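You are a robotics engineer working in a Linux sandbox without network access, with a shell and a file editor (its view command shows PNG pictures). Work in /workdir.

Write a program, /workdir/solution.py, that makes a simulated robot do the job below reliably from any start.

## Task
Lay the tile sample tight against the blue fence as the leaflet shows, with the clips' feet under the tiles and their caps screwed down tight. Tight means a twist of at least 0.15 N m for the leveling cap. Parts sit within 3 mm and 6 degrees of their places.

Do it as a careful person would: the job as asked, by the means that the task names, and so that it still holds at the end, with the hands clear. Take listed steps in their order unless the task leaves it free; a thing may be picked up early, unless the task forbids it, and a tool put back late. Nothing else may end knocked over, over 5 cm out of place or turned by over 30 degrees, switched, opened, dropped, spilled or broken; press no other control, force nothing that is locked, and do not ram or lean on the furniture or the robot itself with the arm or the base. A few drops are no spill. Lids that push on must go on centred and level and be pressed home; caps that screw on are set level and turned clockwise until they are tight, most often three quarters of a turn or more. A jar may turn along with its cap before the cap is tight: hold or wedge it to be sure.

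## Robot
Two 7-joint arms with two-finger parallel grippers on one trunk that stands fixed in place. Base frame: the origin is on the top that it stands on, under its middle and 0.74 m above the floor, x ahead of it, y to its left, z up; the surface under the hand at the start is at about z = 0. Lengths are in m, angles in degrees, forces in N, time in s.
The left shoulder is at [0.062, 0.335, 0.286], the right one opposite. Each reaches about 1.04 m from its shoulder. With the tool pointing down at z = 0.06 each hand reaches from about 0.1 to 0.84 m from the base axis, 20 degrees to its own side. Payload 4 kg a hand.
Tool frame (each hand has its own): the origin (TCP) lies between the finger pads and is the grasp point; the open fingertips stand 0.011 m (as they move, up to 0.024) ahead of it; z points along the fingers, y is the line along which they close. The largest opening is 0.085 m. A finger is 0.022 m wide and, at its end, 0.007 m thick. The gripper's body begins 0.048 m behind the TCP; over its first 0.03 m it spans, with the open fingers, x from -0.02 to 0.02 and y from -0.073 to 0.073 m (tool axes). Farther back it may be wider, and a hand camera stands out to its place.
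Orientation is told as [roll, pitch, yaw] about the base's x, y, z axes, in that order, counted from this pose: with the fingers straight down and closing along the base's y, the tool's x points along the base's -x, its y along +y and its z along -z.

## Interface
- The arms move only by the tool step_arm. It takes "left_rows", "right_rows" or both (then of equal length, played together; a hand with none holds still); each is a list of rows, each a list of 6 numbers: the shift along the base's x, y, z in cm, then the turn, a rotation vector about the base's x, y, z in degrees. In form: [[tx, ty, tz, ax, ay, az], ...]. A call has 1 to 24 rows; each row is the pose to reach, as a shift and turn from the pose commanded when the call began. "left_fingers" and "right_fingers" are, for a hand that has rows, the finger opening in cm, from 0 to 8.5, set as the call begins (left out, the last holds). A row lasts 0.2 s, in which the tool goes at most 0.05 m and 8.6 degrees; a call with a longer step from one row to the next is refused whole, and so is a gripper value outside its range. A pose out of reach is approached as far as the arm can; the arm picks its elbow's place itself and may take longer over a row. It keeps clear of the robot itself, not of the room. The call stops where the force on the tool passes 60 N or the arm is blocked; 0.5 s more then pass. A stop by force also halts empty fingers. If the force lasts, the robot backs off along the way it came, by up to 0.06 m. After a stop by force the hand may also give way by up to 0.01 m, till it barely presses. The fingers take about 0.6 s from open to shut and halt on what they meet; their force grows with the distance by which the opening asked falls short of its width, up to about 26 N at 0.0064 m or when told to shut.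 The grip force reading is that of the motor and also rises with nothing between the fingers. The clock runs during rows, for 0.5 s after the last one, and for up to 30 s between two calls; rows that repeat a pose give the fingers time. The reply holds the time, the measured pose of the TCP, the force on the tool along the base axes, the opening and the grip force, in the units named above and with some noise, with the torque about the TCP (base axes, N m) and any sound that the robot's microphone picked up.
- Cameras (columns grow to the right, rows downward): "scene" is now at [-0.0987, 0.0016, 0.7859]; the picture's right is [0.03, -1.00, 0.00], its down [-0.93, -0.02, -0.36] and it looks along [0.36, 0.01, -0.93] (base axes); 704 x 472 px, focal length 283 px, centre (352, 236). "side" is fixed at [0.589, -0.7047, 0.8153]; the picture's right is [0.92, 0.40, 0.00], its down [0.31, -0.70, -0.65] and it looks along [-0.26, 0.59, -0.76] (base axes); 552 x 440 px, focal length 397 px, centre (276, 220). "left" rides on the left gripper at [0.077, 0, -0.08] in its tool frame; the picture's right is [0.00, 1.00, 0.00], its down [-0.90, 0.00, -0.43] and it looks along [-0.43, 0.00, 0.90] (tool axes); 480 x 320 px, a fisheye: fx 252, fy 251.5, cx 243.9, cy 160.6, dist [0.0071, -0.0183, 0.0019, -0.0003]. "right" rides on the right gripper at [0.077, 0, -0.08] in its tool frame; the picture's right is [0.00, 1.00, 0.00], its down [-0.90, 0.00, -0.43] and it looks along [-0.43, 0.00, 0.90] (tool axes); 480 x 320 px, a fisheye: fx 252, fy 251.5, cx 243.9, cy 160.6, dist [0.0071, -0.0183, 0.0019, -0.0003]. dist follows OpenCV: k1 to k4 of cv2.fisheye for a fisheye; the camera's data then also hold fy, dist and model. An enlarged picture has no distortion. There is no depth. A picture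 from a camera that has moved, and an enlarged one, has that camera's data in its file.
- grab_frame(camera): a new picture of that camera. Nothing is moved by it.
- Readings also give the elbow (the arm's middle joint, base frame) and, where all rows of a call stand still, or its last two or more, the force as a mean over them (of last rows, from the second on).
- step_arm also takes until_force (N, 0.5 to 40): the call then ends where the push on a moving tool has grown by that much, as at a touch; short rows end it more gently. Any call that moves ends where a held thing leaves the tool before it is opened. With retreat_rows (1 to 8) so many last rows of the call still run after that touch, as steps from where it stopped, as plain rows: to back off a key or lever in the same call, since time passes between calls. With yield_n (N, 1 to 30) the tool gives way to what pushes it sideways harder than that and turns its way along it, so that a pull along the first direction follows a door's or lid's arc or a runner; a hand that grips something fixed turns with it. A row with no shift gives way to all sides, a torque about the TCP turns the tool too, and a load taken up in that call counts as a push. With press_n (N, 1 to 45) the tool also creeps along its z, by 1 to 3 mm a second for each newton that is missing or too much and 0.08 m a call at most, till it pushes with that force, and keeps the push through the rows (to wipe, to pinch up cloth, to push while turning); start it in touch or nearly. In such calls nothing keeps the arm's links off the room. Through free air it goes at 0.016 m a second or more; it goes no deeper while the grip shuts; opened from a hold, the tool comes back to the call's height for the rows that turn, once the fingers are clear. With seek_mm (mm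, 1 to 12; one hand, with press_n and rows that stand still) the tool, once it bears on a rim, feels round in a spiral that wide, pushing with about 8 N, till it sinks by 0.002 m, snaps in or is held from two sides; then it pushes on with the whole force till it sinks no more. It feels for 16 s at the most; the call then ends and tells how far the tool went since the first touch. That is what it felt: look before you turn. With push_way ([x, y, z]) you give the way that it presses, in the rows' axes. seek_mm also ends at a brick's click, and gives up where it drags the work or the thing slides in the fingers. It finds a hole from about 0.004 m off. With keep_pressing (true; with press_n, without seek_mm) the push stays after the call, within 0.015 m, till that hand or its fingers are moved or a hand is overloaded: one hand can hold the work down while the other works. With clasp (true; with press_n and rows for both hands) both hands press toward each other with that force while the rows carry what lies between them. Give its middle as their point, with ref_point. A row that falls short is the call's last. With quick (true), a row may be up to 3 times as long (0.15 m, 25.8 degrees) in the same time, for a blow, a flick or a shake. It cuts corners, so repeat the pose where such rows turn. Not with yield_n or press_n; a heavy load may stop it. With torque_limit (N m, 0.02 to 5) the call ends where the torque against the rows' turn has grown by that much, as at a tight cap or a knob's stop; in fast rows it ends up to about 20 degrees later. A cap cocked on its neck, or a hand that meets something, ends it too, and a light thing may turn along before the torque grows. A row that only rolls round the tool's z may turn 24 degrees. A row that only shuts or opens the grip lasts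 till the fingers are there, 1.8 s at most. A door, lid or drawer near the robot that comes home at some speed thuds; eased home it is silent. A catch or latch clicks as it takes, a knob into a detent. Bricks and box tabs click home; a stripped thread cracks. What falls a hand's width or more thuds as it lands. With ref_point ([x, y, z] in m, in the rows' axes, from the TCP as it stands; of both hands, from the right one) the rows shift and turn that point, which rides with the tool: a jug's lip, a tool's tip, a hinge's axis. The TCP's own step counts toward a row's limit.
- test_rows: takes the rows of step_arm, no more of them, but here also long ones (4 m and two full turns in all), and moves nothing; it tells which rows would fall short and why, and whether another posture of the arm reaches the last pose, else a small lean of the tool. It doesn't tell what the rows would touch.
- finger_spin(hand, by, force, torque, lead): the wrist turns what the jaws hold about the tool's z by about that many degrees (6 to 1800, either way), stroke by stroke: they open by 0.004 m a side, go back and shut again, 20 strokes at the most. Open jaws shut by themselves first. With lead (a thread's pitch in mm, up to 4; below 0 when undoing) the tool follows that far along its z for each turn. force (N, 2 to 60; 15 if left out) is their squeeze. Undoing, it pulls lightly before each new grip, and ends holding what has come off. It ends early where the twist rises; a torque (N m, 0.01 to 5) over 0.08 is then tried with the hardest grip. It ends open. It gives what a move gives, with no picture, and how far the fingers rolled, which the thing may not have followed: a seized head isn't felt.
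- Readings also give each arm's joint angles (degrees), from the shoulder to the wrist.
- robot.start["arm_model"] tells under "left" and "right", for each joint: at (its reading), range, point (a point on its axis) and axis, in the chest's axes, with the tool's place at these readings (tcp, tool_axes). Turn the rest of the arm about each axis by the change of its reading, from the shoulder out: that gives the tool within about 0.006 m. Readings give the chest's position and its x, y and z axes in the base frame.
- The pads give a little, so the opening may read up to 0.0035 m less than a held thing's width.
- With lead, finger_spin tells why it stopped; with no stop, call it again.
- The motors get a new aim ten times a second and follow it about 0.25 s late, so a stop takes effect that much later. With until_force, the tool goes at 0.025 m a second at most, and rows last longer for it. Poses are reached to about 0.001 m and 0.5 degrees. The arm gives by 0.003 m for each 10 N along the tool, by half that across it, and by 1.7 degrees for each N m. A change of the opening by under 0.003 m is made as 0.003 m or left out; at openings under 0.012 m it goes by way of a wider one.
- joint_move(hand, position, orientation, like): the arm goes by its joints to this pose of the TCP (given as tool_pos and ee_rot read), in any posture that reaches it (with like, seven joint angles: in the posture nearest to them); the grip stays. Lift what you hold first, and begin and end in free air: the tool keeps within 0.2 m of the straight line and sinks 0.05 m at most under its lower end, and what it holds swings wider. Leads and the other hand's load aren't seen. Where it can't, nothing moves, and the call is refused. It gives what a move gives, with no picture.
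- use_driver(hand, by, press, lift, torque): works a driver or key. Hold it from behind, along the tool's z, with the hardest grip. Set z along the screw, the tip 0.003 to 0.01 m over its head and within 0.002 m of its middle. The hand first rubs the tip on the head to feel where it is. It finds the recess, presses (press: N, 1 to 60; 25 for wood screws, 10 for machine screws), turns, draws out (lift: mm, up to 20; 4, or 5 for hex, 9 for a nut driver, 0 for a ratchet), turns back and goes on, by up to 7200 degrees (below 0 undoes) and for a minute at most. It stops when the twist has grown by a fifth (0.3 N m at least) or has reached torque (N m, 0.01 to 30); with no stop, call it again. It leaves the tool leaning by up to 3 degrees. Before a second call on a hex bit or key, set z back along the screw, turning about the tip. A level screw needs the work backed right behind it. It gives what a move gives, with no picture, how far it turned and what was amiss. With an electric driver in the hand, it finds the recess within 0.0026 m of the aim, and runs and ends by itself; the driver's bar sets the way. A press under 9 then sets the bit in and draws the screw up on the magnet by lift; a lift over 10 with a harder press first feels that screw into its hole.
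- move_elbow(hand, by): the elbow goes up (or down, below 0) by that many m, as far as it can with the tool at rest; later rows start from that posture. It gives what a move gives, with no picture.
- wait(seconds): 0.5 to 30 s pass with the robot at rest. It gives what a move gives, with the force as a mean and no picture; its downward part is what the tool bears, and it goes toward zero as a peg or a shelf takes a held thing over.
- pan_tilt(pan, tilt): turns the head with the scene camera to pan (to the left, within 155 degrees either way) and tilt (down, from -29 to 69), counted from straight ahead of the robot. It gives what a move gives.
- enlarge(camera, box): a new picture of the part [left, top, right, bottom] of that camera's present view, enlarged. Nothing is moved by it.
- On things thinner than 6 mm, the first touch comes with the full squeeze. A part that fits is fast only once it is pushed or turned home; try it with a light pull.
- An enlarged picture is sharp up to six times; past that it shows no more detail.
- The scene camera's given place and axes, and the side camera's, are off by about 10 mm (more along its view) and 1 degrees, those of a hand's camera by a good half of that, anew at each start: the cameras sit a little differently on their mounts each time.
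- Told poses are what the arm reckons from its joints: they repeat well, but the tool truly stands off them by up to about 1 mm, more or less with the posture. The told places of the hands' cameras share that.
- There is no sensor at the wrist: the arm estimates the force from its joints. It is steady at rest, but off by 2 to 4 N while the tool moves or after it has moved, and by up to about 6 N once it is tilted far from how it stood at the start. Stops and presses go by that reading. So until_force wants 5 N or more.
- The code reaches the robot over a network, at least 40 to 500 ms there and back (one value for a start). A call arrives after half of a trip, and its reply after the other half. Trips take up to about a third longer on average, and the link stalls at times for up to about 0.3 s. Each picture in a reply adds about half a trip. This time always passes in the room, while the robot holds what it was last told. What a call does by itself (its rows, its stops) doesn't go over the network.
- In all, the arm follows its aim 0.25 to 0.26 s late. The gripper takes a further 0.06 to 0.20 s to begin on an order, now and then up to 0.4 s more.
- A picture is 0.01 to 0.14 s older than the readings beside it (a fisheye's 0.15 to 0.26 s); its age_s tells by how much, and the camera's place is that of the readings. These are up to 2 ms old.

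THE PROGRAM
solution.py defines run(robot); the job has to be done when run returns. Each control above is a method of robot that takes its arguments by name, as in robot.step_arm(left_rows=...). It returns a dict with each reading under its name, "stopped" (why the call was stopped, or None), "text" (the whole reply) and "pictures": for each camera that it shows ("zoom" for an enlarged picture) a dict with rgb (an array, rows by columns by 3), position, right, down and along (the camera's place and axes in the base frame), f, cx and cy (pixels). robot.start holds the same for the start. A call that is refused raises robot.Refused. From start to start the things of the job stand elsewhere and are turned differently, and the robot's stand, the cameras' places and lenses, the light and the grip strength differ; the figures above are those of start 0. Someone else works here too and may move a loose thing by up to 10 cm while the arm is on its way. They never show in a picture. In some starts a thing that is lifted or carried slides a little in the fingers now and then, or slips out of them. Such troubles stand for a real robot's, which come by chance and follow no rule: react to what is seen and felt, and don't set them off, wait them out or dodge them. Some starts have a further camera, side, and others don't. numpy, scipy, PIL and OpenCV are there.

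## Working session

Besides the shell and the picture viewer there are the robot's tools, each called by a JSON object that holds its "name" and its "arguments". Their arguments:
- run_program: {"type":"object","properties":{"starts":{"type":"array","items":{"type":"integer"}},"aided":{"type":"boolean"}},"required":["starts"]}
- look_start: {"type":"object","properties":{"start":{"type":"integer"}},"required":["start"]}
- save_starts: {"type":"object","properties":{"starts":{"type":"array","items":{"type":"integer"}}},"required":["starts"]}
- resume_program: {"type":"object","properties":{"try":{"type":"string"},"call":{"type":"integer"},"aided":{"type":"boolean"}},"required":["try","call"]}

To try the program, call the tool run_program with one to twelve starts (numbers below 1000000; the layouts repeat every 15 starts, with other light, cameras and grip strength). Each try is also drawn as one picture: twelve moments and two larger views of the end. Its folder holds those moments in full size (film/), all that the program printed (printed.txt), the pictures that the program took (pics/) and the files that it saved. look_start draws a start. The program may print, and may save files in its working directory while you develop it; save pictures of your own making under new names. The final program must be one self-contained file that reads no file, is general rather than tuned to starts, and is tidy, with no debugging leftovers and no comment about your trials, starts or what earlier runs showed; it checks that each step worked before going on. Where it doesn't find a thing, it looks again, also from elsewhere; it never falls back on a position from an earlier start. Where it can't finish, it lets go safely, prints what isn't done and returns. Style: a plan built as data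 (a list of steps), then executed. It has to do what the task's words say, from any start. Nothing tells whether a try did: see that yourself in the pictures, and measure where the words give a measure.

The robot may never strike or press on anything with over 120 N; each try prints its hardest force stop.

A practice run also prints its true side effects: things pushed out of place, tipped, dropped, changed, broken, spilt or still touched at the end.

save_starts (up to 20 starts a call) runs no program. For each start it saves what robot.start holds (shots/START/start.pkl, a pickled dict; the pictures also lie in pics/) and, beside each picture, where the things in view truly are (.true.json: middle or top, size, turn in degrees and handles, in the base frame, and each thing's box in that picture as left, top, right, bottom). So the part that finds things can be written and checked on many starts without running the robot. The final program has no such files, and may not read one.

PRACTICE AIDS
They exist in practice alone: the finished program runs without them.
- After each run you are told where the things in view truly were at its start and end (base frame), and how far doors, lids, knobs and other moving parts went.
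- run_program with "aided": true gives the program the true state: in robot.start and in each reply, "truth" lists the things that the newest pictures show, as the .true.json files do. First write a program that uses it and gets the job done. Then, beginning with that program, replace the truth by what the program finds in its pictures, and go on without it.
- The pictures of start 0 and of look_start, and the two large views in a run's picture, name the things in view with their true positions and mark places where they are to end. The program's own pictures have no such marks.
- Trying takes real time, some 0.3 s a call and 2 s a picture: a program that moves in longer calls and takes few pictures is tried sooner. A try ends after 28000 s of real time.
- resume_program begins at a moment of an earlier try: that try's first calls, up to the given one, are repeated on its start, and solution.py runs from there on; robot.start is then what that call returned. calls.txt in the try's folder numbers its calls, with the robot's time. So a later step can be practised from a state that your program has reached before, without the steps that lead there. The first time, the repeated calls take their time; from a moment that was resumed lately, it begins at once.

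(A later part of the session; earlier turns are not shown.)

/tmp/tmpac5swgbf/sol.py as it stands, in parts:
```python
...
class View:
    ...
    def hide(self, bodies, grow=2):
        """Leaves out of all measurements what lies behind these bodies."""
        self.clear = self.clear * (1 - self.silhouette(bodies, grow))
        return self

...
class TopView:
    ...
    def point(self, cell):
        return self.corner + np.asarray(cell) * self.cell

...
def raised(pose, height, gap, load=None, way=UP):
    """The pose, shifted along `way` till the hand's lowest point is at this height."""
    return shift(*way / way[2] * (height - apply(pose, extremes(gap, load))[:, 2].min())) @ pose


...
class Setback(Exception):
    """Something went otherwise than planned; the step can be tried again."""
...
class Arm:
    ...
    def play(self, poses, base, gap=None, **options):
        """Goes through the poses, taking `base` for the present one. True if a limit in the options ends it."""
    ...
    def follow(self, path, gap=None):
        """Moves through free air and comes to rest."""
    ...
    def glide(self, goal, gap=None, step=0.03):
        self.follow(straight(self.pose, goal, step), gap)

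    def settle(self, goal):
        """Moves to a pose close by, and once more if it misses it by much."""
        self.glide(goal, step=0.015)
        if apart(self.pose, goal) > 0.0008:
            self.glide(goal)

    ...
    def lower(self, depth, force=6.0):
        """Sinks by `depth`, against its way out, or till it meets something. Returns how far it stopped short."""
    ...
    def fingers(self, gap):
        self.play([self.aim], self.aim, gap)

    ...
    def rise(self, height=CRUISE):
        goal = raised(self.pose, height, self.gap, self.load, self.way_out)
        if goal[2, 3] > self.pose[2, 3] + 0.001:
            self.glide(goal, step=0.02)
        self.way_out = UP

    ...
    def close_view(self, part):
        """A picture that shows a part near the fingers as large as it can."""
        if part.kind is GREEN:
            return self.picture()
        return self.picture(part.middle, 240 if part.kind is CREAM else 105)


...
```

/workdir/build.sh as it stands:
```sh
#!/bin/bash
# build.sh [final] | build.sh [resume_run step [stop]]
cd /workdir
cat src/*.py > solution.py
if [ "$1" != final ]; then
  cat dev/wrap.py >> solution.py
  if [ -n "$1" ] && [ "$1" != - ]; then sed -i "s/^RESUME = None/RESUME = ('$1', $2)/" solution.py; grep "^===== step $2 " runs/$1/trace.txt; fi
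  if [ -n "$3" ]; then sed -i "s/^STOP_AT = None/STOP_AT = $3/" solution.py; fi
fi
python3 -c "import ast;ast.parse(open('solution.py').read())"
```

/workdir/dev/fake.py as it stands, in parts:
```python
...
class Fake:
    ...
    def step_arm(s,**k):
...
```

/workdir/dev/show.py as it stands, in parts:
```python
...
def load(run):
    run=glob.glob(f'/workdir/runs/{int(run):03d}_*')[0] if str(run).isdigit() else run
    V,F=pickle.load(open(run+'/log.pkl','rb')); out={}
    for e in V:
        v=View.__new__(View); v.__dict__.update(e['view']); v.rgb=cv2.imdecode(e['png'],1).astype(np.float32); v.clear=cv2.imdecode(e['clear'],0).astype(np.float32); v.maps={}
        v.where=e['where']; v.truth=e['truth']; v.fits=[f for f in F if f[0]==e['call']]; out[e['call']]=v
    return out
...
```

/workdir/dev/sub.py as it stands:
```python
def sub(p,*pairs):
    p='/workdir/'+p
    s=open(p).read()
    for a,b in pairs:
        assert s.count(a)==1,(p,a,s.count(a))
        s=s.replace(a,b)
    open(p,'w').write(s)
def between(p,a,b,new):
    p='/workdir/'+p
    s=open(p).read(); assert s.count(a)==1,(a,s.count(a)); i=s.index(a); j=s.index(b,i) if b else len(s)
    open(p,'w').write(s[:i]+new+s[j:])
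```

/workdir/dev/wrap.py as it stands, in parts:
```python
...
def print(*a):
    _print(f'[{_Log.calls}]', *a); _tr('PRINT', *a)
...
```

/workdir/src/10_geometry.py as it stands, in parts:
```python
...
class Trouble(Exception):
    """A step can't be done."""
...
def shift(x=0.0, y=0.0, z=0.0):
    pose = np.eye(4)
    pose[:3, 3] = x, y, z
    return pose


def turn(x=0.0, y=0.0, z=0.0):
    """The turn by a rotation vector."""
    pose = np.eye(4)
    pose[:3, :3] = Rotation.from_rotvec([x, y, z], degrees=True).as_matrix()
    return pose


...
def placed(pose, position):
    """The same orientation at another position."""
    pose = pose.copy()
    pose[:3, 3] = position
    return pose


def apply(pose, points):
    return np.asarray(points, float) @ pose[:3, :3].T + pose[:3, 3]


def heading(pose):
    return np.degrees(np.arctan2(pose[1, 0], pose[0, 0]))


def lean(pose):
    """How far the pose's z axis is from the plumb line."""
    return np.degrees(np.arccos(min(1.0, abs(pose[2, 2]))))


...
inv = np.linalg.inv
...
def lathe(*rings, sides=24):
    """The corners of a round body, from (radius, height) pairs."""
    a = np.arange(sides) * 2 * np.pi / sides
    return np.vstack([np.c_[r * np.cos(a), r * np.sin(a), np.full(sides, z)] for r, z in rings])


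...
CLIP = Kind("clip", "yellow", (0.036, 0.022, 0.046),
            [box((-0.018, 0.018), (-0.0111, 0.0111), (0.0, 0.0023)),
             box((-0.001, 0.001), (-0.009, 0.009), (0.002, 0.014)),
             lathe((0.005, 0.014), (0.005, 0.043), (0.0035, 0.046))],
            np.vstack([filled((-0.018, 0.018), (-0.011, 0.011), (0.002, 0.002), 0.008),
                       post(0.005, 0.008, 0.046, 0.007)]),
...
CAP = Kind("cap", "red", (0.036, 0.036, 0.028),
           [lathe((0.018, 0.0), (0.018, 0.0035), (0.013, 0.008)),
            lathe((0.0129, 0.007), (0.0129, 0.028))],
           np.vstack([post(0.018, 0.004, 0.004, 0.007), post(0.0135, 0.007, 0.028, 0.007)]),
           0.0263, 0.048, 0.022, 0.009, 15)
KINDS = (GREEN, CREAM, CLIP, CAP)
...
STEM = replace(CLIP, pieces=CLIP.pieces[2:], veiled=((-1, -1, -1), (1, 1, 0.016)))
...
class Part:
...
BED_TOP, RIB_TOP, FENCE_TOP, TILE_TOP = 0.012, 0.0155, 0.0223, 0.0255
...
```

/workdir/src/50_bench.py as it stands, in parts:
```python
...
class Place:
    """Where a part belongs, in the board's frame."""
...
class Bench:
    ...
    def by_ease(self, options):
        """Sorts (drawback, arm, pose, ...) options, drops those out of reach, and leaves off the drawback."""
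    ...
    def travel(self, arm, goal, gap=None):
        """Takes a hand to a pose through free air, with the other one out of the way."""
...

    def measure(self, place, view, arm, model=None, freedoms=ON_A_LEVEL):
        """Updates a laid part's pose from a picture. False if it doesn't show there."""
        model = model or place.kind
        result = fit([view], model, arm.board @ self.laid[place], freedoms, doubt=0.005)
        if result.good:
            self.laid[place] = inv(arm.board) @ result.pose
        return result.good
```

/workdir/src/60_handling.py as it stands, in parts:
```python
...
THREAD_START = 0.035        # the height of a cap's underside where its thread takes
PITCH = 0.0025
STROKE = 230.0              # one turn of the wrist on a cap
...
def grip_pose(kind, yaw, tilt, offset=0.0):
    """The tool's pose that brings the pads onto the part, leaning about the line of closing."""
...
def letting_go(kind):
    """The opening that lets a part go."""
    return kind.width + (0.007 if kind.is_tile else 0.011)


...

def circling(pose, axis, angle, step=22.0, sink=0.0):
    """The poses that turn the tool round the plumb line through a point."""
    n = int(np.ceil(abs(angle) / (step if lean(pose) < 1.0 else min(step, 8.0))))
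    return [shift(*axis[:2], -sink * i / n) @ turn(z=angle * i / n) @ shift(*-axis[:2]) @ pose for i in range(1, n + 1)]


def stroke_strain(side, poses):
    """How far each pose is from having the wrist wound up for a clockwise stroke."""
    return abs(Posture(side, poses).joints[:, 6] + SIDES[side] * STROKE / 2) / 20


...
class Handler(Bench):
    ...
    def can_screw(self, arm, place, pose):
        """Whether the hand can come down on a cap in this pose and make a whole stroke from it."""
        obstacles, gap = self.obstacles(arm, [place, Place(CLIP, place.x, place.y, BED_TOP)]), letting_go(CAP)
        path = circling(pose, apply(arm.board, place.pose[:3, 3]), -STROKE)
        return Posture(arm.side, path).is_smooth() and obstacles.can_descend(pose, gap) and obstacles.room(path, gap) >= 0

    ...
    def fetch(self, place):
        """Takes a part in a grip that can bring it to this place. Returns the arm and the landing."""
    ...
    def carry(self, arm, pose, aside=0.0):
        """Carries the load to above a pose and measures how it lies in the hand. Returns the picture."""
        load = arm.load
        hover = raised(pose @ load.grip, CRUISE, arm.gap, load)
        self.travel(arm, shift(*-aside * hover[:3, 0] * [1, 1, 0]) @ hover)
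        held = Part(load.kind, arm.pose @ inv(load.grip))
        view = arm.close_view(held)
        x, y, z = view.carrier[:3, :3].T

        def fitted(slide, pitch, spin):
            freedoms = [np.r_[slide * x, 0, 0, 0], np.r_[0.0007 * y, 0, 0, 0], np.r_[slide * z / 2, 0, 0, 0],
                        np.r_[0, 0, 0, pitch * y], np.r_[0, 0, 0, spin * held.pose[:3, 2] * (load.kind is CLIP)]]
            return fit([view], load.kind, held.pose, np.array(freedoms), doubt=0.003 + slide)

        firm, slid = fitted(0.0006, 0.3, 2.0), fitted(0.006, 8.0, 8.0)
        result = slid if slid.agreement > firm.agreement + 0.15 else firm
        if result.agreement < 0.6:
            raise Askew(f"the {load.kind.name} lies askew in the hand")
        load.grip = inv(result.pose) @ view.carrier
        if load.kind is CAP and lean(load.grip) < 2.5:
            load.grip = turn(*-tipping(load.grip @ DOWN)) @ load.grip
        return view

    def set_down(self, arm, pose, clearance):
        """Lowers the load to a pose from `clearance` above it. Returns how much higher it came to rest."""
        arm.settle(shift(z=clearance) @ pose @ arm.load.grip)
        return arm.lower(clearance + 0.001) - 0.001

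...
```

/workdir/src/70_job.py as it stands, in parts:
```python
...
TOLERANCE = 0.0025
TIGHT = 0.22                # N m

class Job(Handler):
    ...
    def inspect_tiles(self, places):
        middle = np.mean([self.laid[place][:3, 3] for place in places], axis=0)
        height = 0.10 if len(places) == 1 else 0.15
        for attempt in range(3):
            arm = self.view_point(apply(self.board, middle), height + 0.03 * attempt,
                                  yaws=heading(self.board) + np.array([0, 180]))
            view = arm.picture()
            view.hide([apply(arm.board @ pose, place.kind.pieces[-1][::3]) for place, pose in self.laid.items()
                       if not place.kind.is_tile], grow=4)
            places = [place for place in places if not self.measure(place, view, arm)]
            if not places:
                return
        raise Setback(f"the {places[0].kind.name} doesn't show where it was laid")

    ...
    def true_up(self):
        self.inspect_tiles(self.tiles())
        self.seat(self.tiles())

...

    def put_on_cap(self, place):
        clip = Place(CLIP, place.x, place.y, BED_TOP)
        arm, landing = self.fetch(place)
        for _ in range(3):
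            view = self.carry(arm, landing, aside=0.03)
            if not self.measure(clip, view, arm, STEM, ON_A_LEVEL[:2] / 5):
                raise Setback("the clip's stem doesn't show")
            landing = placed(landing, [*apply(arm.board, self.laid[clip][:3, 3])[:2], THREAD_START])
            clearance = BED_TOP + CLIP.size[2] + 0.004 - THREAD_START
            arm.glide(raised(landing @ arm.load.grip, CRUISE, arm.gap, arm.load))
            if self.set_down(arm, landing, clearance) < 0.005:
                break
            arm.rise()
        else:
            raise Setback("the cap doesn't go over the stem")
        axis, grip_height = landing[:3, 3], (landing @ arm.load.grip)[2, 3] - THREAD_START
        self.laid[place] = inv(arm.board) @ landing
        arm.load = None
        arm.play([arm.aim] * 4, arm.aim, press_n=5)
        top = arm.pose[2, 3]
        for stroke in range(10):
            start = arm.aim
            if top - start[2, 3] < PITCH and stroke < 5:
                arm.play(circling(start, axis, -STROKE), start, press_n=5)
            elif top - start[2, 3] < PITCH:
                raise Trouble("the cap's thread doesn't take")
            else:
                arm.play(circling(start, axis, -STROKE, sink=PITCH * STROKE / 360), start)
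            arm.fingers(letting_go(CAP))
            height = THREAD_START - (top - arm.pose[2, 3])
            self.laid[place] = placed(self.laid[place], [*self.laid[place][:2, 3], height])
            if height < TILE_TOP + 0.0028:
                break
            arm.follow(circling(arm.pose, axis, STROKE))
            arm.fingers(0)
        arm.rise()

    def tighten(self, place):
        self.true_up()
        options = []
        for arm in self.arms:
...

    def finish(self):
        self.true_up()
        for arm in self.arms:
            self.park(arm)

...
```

View /workdir/v/a.png

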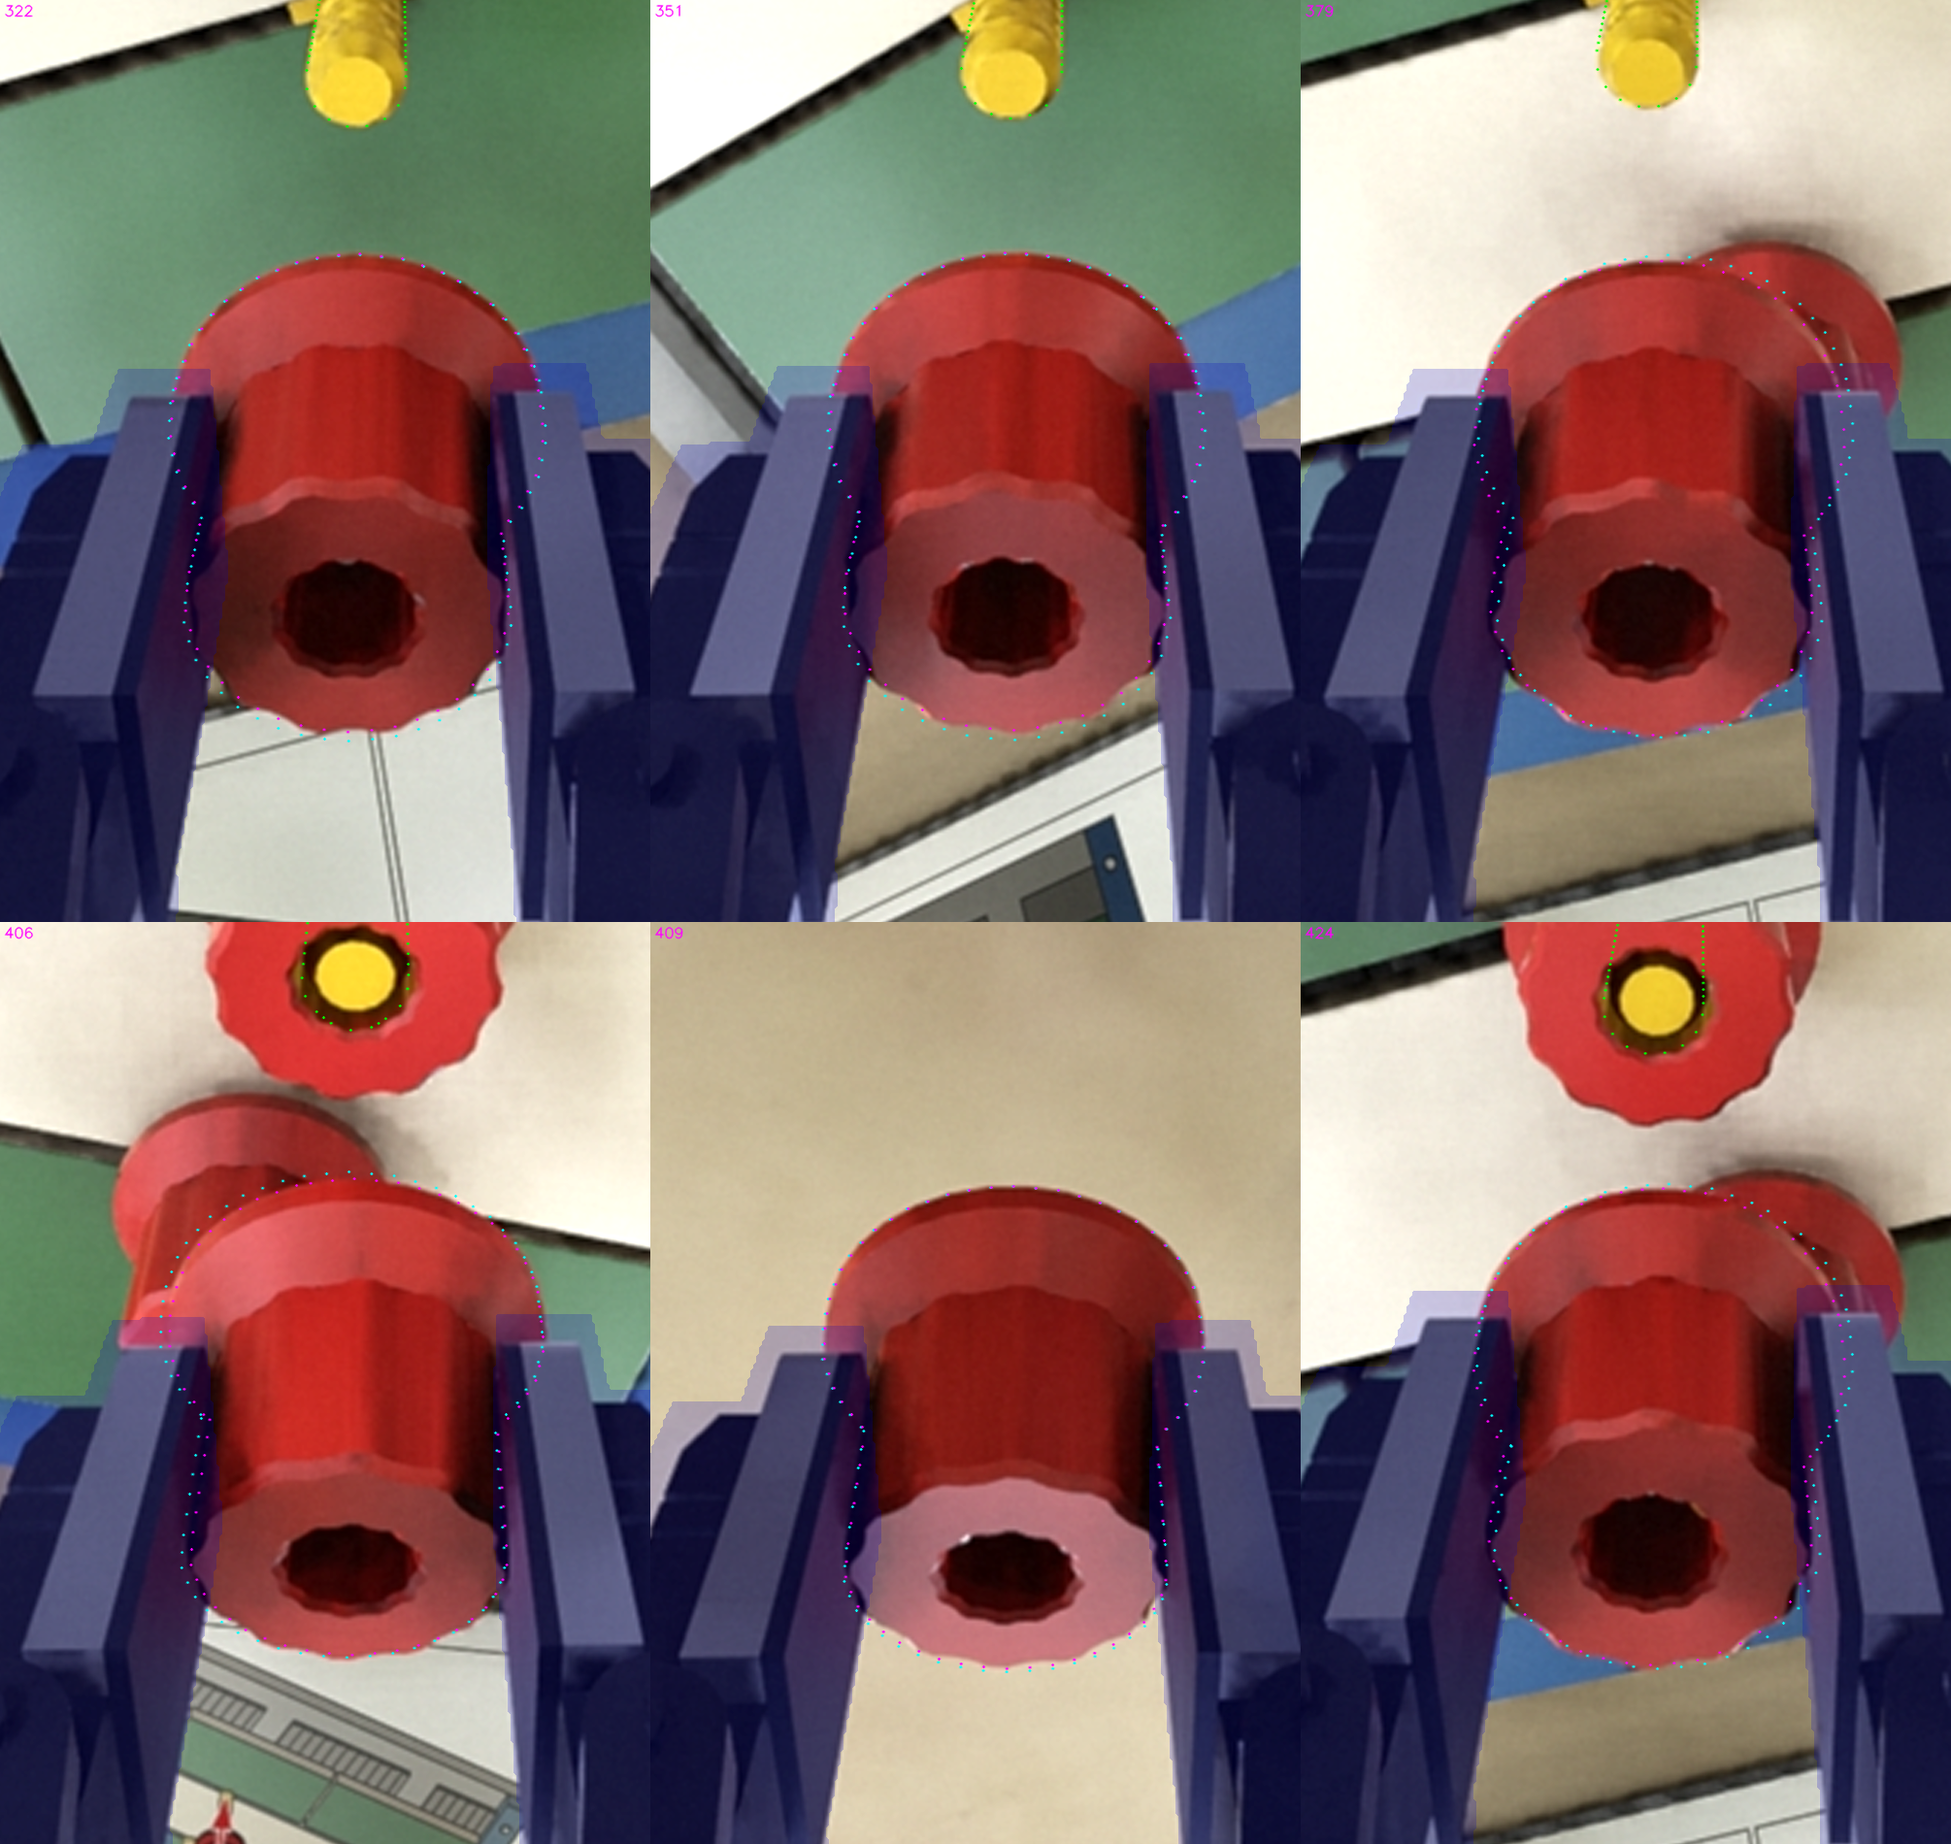

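```bash
cd /workdir && cat > solution.py <<'E'
import numpy as np
def run(robot):
    Z=[[0]*6]
    robot.step_arm(right_rows=Z,right_fingers=6)
    robot.step_arm(right_rows=[[0,0,2,0,0,0],[0,0,4,0,0,0],[0,0,6,0,0,0]])
    def t(tag,row):
        try:
            robot.step_arm(right_rows=[row]); print(tag,row,'ok'); 
            robot.step_arm(right_rows=[list(-np.array(row)*k/3) for k in (1,2,3)])
        except robot.Refused as e: print(tag,row,'REFUSED',str(e)[:150])
    for row in ([.1,0,0,0,0,22],[.3,0,.3,0,0,22],[1,0,0,0,0,22],[0,0,0,.5,0,22],[0,0,0,1,0,22],[0,0,0,2,0,22],[0,0,0,5,0,22]): t('level',row)
    robot.step_arm(right_rows=[[0,0,0,3,0,0]])
    t('lean3',[0,0,0,0,0,22])
E
```

```text
(no output)
```

{"name": "resume_program", "arguments": {"try": "019_start0", "call": 327, "aided": true}}

```text
start 0: the program ran to its end; ended at 535 s after 17 calls; force stops 0; side effects: none; picture: runs/021_start0/film.png
truly, at the start (base frame, m): short green floor tile middle [0.076, 0.124, 0.005], turned -131.0 degrees; short green floor tile middle [0.235, 0.364, 0.005], turned -106.0 degrees; short green floor tile middle [0.362, 0.198, 0.005], turned -61.0 degrees; short green floor tile middle [0.378, 0.373, 0.005], turned -70.0 degrees; long cream floor tile middle [0.493, 0.304, 0.005], turned -97.0 degrees; leveling clip middle [0.07, -0.129, 0.023], turned 156.0 degrees; leveling clip middle [0.216, -0.241, 0.023], turned -148.0 degrees; leveling clip middle [0.333, -0.413, 0.023], turned -95.0 degrees; leveling clip middle [0.337, -0.501, 0.023], turned -113.0 degrees; leveling cap middle [0.331, -0.273, 0.014], turned -64.0 degrees; leveling cap middle [0.25, -0.322, 0.014], turned 96.0 degrees; leveling cap middle [0.358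, -0.362, 0.014], turned -165.0 degrees; leveling cap middle [0.433, -0.493, 0.014], turned 101.0 degrees; tile leaflet middle [0.561, -0.084, 0.133], turned -86.0 degrees
truly, at the end (base frame, m): short green floor tile middle [0.258, 0.013, 0.02], turned -90.0 degrees; short green floor tile middle [0.258, -0.112, 0.02], turned 90.0 degrees; short green floor tile middle [0.363, -0.112, 0.02], turned -90.0 degrees; short green floor tile middle [0.363, 0.013, 0.02], turned 90.0 degrees; long cream floor tile middle [0.311, -0.05, 0.02], turned 90.0 degrees; leveling clip middle [0.337, 0.012, 0.035], turned -90.0 degrees; leveling clip middle [0.284, 0.013, 0.035], turned -90.0 degrees; leveling clip middle [0.284, -0.113, 0.035], turned -90.0 degrees; leveling clip middle [0.337, -0.113, 0.035], turned -90.0 degrees; leveling cap middle [0.331, -0.273, 0.014], turned -64.0 degrees; leveling cap middle [0.25, -0.322, 0.014], turned 96.0 degrees; leveling cap middle [0.358, -0.362, 0.014], turned -165.0 degrees; leveling cap middle [0.337, 0.012, 0.047], turned 81.0 degrees; tile leaflet middle [0.561, -0.084, 0.133], turned -86.0 degrees
level [0.1, 0, 0, 0, 0, 22] ok
level [0.3, 0, 0.3, 0, 0, 22] REFUSED row 1 steps farther than a row can; nothing moved
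level [1, 0, 0, 0, 0, 22] REFUSED row 1 steps farther than a row can; nothing moved
level [0, 0, 0, 0.5, 0, 22] ok
level [0, 0, 0, 1, 0, 22] ok
level [0, 0, 0, 2, 0, 22] ok
level [0, 0, 0, 5, 0, 22] ok
lean3 [0, 0, 0, 0, 0, 22] ok
```

```bash
cd /workdir; cd dev && cat > e.py <<'E'
from sub import *
sub('src/10_geometry.py',("lathe((0.0129, 0.007), (0.0129, 0.028))],","lathe((0.0127, 0.007), (0.0127, 0.027), (0.0118, 0.028))],"),
 ("0.0263, 0.048, 0.022, 0.009, 15)","0.0263, 0.048, 0.022, 0.0105, 15)"))
between('src/60_handling.py','def circling','def stroke_strain','''def circling(pose, axis, angle, step=22.0, sink=0.0):
    """The poses that turn the tool round the plumb line through a point. Only a plain roll may be fast."""
    rolls = lean(pose) < 2.0 and np.linalg.norm(pose[:2, 3] - axis[:2]) < 0.002
    n = int(np.ceil(abs(angle) / (step if rolls else min(step, 8.0))))
    return [shift(*axis[:2], -sink * i / n) @ turn(z=angle * i / n) @ shift(*-axis[:2]) @ pose for i in range(1, n + 1)]


''')
sub('src/60_handling.py',('''        view = arm.close_view(held)
''','''        view = arm.close_view(held)
        if load.kind is CAP:
            self.hide_laid(view, arm, [CAP])
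'''))
sub('src/50_bench.py',('''    def measure(self, place''','''    def hide_laid(self, view, arm, kinds):
        """Leaves the laid clips' stems or the laid caps out of a picture's measurements."""
        view.hide([apply(arm.board @ pose, np.vstack(place.kind.pieces[-1 - (place.kind is CAP):])[::3])
                   for place, pose in self.laid.items() if place.kind in kinds], grow=4)

    def measure(self, place'''))
sub('src/70_job.py',('''            view.hide([apply(arm.board @ pose, place.kind.pieces[-1][::3]) for place, pose in self.laid.items()
                       if not place.kind.is_tile], grow=4)
''','''            self.hide_laid(view, arm, [CLIP, CAP])
'''),
("TIGHT = 0.22                # N m","""NEARLY_DOWN = TILE_TOP + 0.003      # caps are run down to here before any is tightened
TIGHT = 0.21                # N m, with a margin for what the arm can feel"""))
between('src/70_job.py','    def put_on_cap','    def finish','''    def put_on_cap(self, place):
        if place not in self.laid:
            self.start_cap(place)
        arm, grip = self.reach_cap(place)
        for _ in range(10):
            arm.fingers(0)
            stopped = self.screw(arm, place, STROKE, 22.0, torque_limit=0.35)
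            arm.fingers(letting_go(CAP))
            if stopped or self.laid[place][2, 3] < NEARLY_DOWN:
                return arm.rise()
            self.wind_back(arm, place, grip)
        raise Setback("the cap doesn't go down its stem")

    def start_cap(self, place):
        """Sets a cap level on its stem and gives it a first turn."""
        clip = Place(CLIP, place.x, place.y, BED_TOP)
        arm, landing = self.fetch(place)
        for _ in range(3):
            view = self.carry(arm, landing, aside=0.03)
            if not self.measure(clip, view, arm, STEM, ON_A_LEVEL[:2] / 5):
                raise Setback("the clip's stem doesn't show")
            landing = placed(landing, [*apply(arm.board, self.laid[clip][:3, 3])[:2], THREAD_START])
            arm.glide(raised(landing @ arm.load.grip, CRUISE, arm.gap, arm.load))
            if self.set_down(arm, landing, BED_TOP + CLIP.size[2] + 0.004 - THREAD_START) < 0.005:
                break
            arm.rise()
        else:
            raise Setback("the cap doesn't go over the stem")
        self.laid[place], arm.load = inv(arm.board) @ landing, None
        self.screw(arm, place, STROKE, 22.0)
        arm.fingers(letting_go(CAP))
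        arm.rise()

    def reach_cap(self, place):
        """Brings open fingers round a cap on its stem, wound up for a stroke. Returns the arm and its grip."""
        options = []
        for arm in self.arms:
            poses = [arm.board @ self.laid[place] @ grip_pose(CAP, yaw, 0) for yaw in range(0, 360, 10)]
            options += [(strain, arm, pose) for pose, strain in zip(poses, stroke_strain(arm.side, poses))]
        arm, pose = next((o for o in self.by_ease(options) if self.can_screw(o[0], place, o[1])), (None, None))
        if arm is None:
            raise Trouble("no hand can turn the cap")
        grip = inv(arm.board @ self.laid[place]) @ pose
        self.travel(arm, raised(pose, CRUISE, letting_go(CAP)), letting_go(CAP))
        view = arm.close_view(Part(CAP, arm.board @ self.laid[place]))
        if not self.measure(place, view, arm, CAP, np.diag([0.003, 0.003, 0.0007, 0, 0, 0])[:3]):
            raise Setback("the cap doesn't show on its stem")
        clearance = CAP.size[2] - CAP.collar + 0.005
        arm.settle(shift(z=clearance) @ arm.board @ self.laid[place] @ grip)
        if arm.lower(clearance) > 0.004:
            raise Setback("the fingers came down on the cap")
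        return arm, grip

    def screw(self, arm, place, angle, step, **limit):
        """Turns a gripped cap clockwise, following its thread. True if the limit ends the turn."""
        axis, top = apply(arm.board, self.laid[place][:3, 3]), arm.pose[2, 3]
        sink = (PITCH + 0.001) * angle / 360
        stopped = arm.play(circling(arm.aim, axis, -angle, step, sink), arm.aim, **limit)
        height = max(TILE_TOP, self.laid[place][2, 3] - np.clip(top - arm.pose[2, 3], 0, PITCH * angle / 360))
        self.laid[place] = placed(self.laid[place], [*self.laid[place][:2, 3], height])
        return stopped

    def wind_back(self, arm, place, grip):
        """Turns the open hand back round a cap, to where a stroke begins."""
        home = arm.board @ self.laid[place] @ grip
        turned = (heading(home) - heading(arm.pose)) % 360
        path = circling(home, apply(arm.board, self.laid[place][:3, 3]), -turned)
        arm.follow(path[::-1] + [home])

    def tighten(self, place):
        """Turns a cap till the twist that goes as the fingers open shows it to be tight."""
        self.true_up()
        arm, grip = self.reach_cap(place)
        for _ in range(16):
            turned = (heading(arm.board @ self.laid[place] @ grip) - heading(arm.pose) + 10) % 360 - 10
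            if turned > STROKE - 30:
                self.wind_back(arm, place, grip)
                turned = 0
            arm.fingers(0)
            self.screw(arm, place, min(77.0, STROKE - turned), 3.3, torque_limit=TIGHT)
            twist = arm.twist
            arm.fingers(letting_go(CAP))
            if twist - arm.twist >= TIGHT:
                self.laid[place] = placed(self.laid[place], [*self.laid[place][:2, 3], TILE_TOP])
                return arm.rise()
        raise Setback("the cap doesn't get tight")

''')
E
python3 e.py && cd .. && ./build.sh 019_start0 10
```

```text
===== step 10 put on a cap and run it down call 307 t 483 real 445
```

{"name": "resume_program", "arguments": {"try": "019_start0", "call": 307, "aided": true}}

```text
start 0: the program ran to its end; ended at 1307 s after 564 calls; force stops 0; side effects: none; picture: runs/022_start0/film.png
truly, at the start (base frame, m): short green floor tile middle [0.076, 0.124, 0.005], turned -131.0 degrees; short green floor tile middle [0.235, 0.364, 0.005], turned -106.0 degrees; short green floor tile middle [0.362, 0.198, 0.005], turned -61.0 degrees; short green floor tile middle [0.378, 0.373, 0.005], turned -70.0 degrees; long cream floor tile middle [0.493, 0.304, 0.005], turned -97.0 degrees; leveling clip middle [0.07, -0.129, 0.023], turned 156.0 degrees; leveling clip middle [0.216, -0.241, 0.023], turned -148.0 degrees; leveling clip middle [0.333, -0.413, 0.023], turned -95.0 degrees; leveling clip middle [0.337, -0.501, 0.023], turned -113.0 degrees; leveling cap middle [0.331, -0.273, 0.014], turned -64.0 degrees; leveling cap middle [0.25, -0.322, 0.014], turned 96.0 degrees; leveling cap middle [0.358, -0.362, 0.014], turned -165.0 degrees; leveling cap middle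 [0.433, -0.493, 0.014], turned 101.0 degrees; tile leaflet middle [0.561, -0.084, 0.133], turned -86.0 degrees
truly, at the end (base frame, m): short green floor tile middle [0.257, 0.013, 0.02], turned -90.0 degrees; short green floor tile middle [0.258, -0.112, 0.02], turned 90.0 degrees; short green floor tile middle [0.363, -0.113, 0.02], turned -90.0 degrees; short green floor tile middle [0.363, 0.012, 0.02], turned 90.0 degrees; long cream floor tile middle [0.31, -0.05, 0.02], turned 90.0 degrees; leveling clip middle [0.337, 0.012, 0.036], turned -93.0 degrees; leveling clip middle [0.284, 0.012, 0.035], turned -90.0 degrees; leveling clip middle [0.284, -0.112, 0.035], turned -90.0 degrees; leveling clip middle [0.337, -0.113, 0.035], turned -90.0 degrees; leveling cap middle [0.284, 0.012, 0.041], turned 81.0 degrees; leveling cap middle [0.284, -0.112, 0.041], turned 77.0 degrees; leveling cap middle [0.337, -0.113, 0.041], turned -17.0 degrees; leveling cap middle [0.337, 0.012, 0.039], turned -79.0 degrees; tile leaflet middle [0.561, -0.084, 0.133], turned -86.0 degrees
[553] screw a cap tight: the cap doesn't get tight
[646] screw a cap tight: the cap doesn't get tight
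[733] screw a cap tight: the cap doesn't get tight
[828] screw a cap tight: the cap doesn't get tight
[870] screw a cap tight: the tiles don't come to lie tight against the fence
[871] Could not screw a cap tight: it went wrong too often.
[871] Not done: screw a cap tight; screw a cap tight; screw a cap tight; screw a cap tight; check the sample and clear the hands.
calls 871 sim 1306.8 real 1197
```

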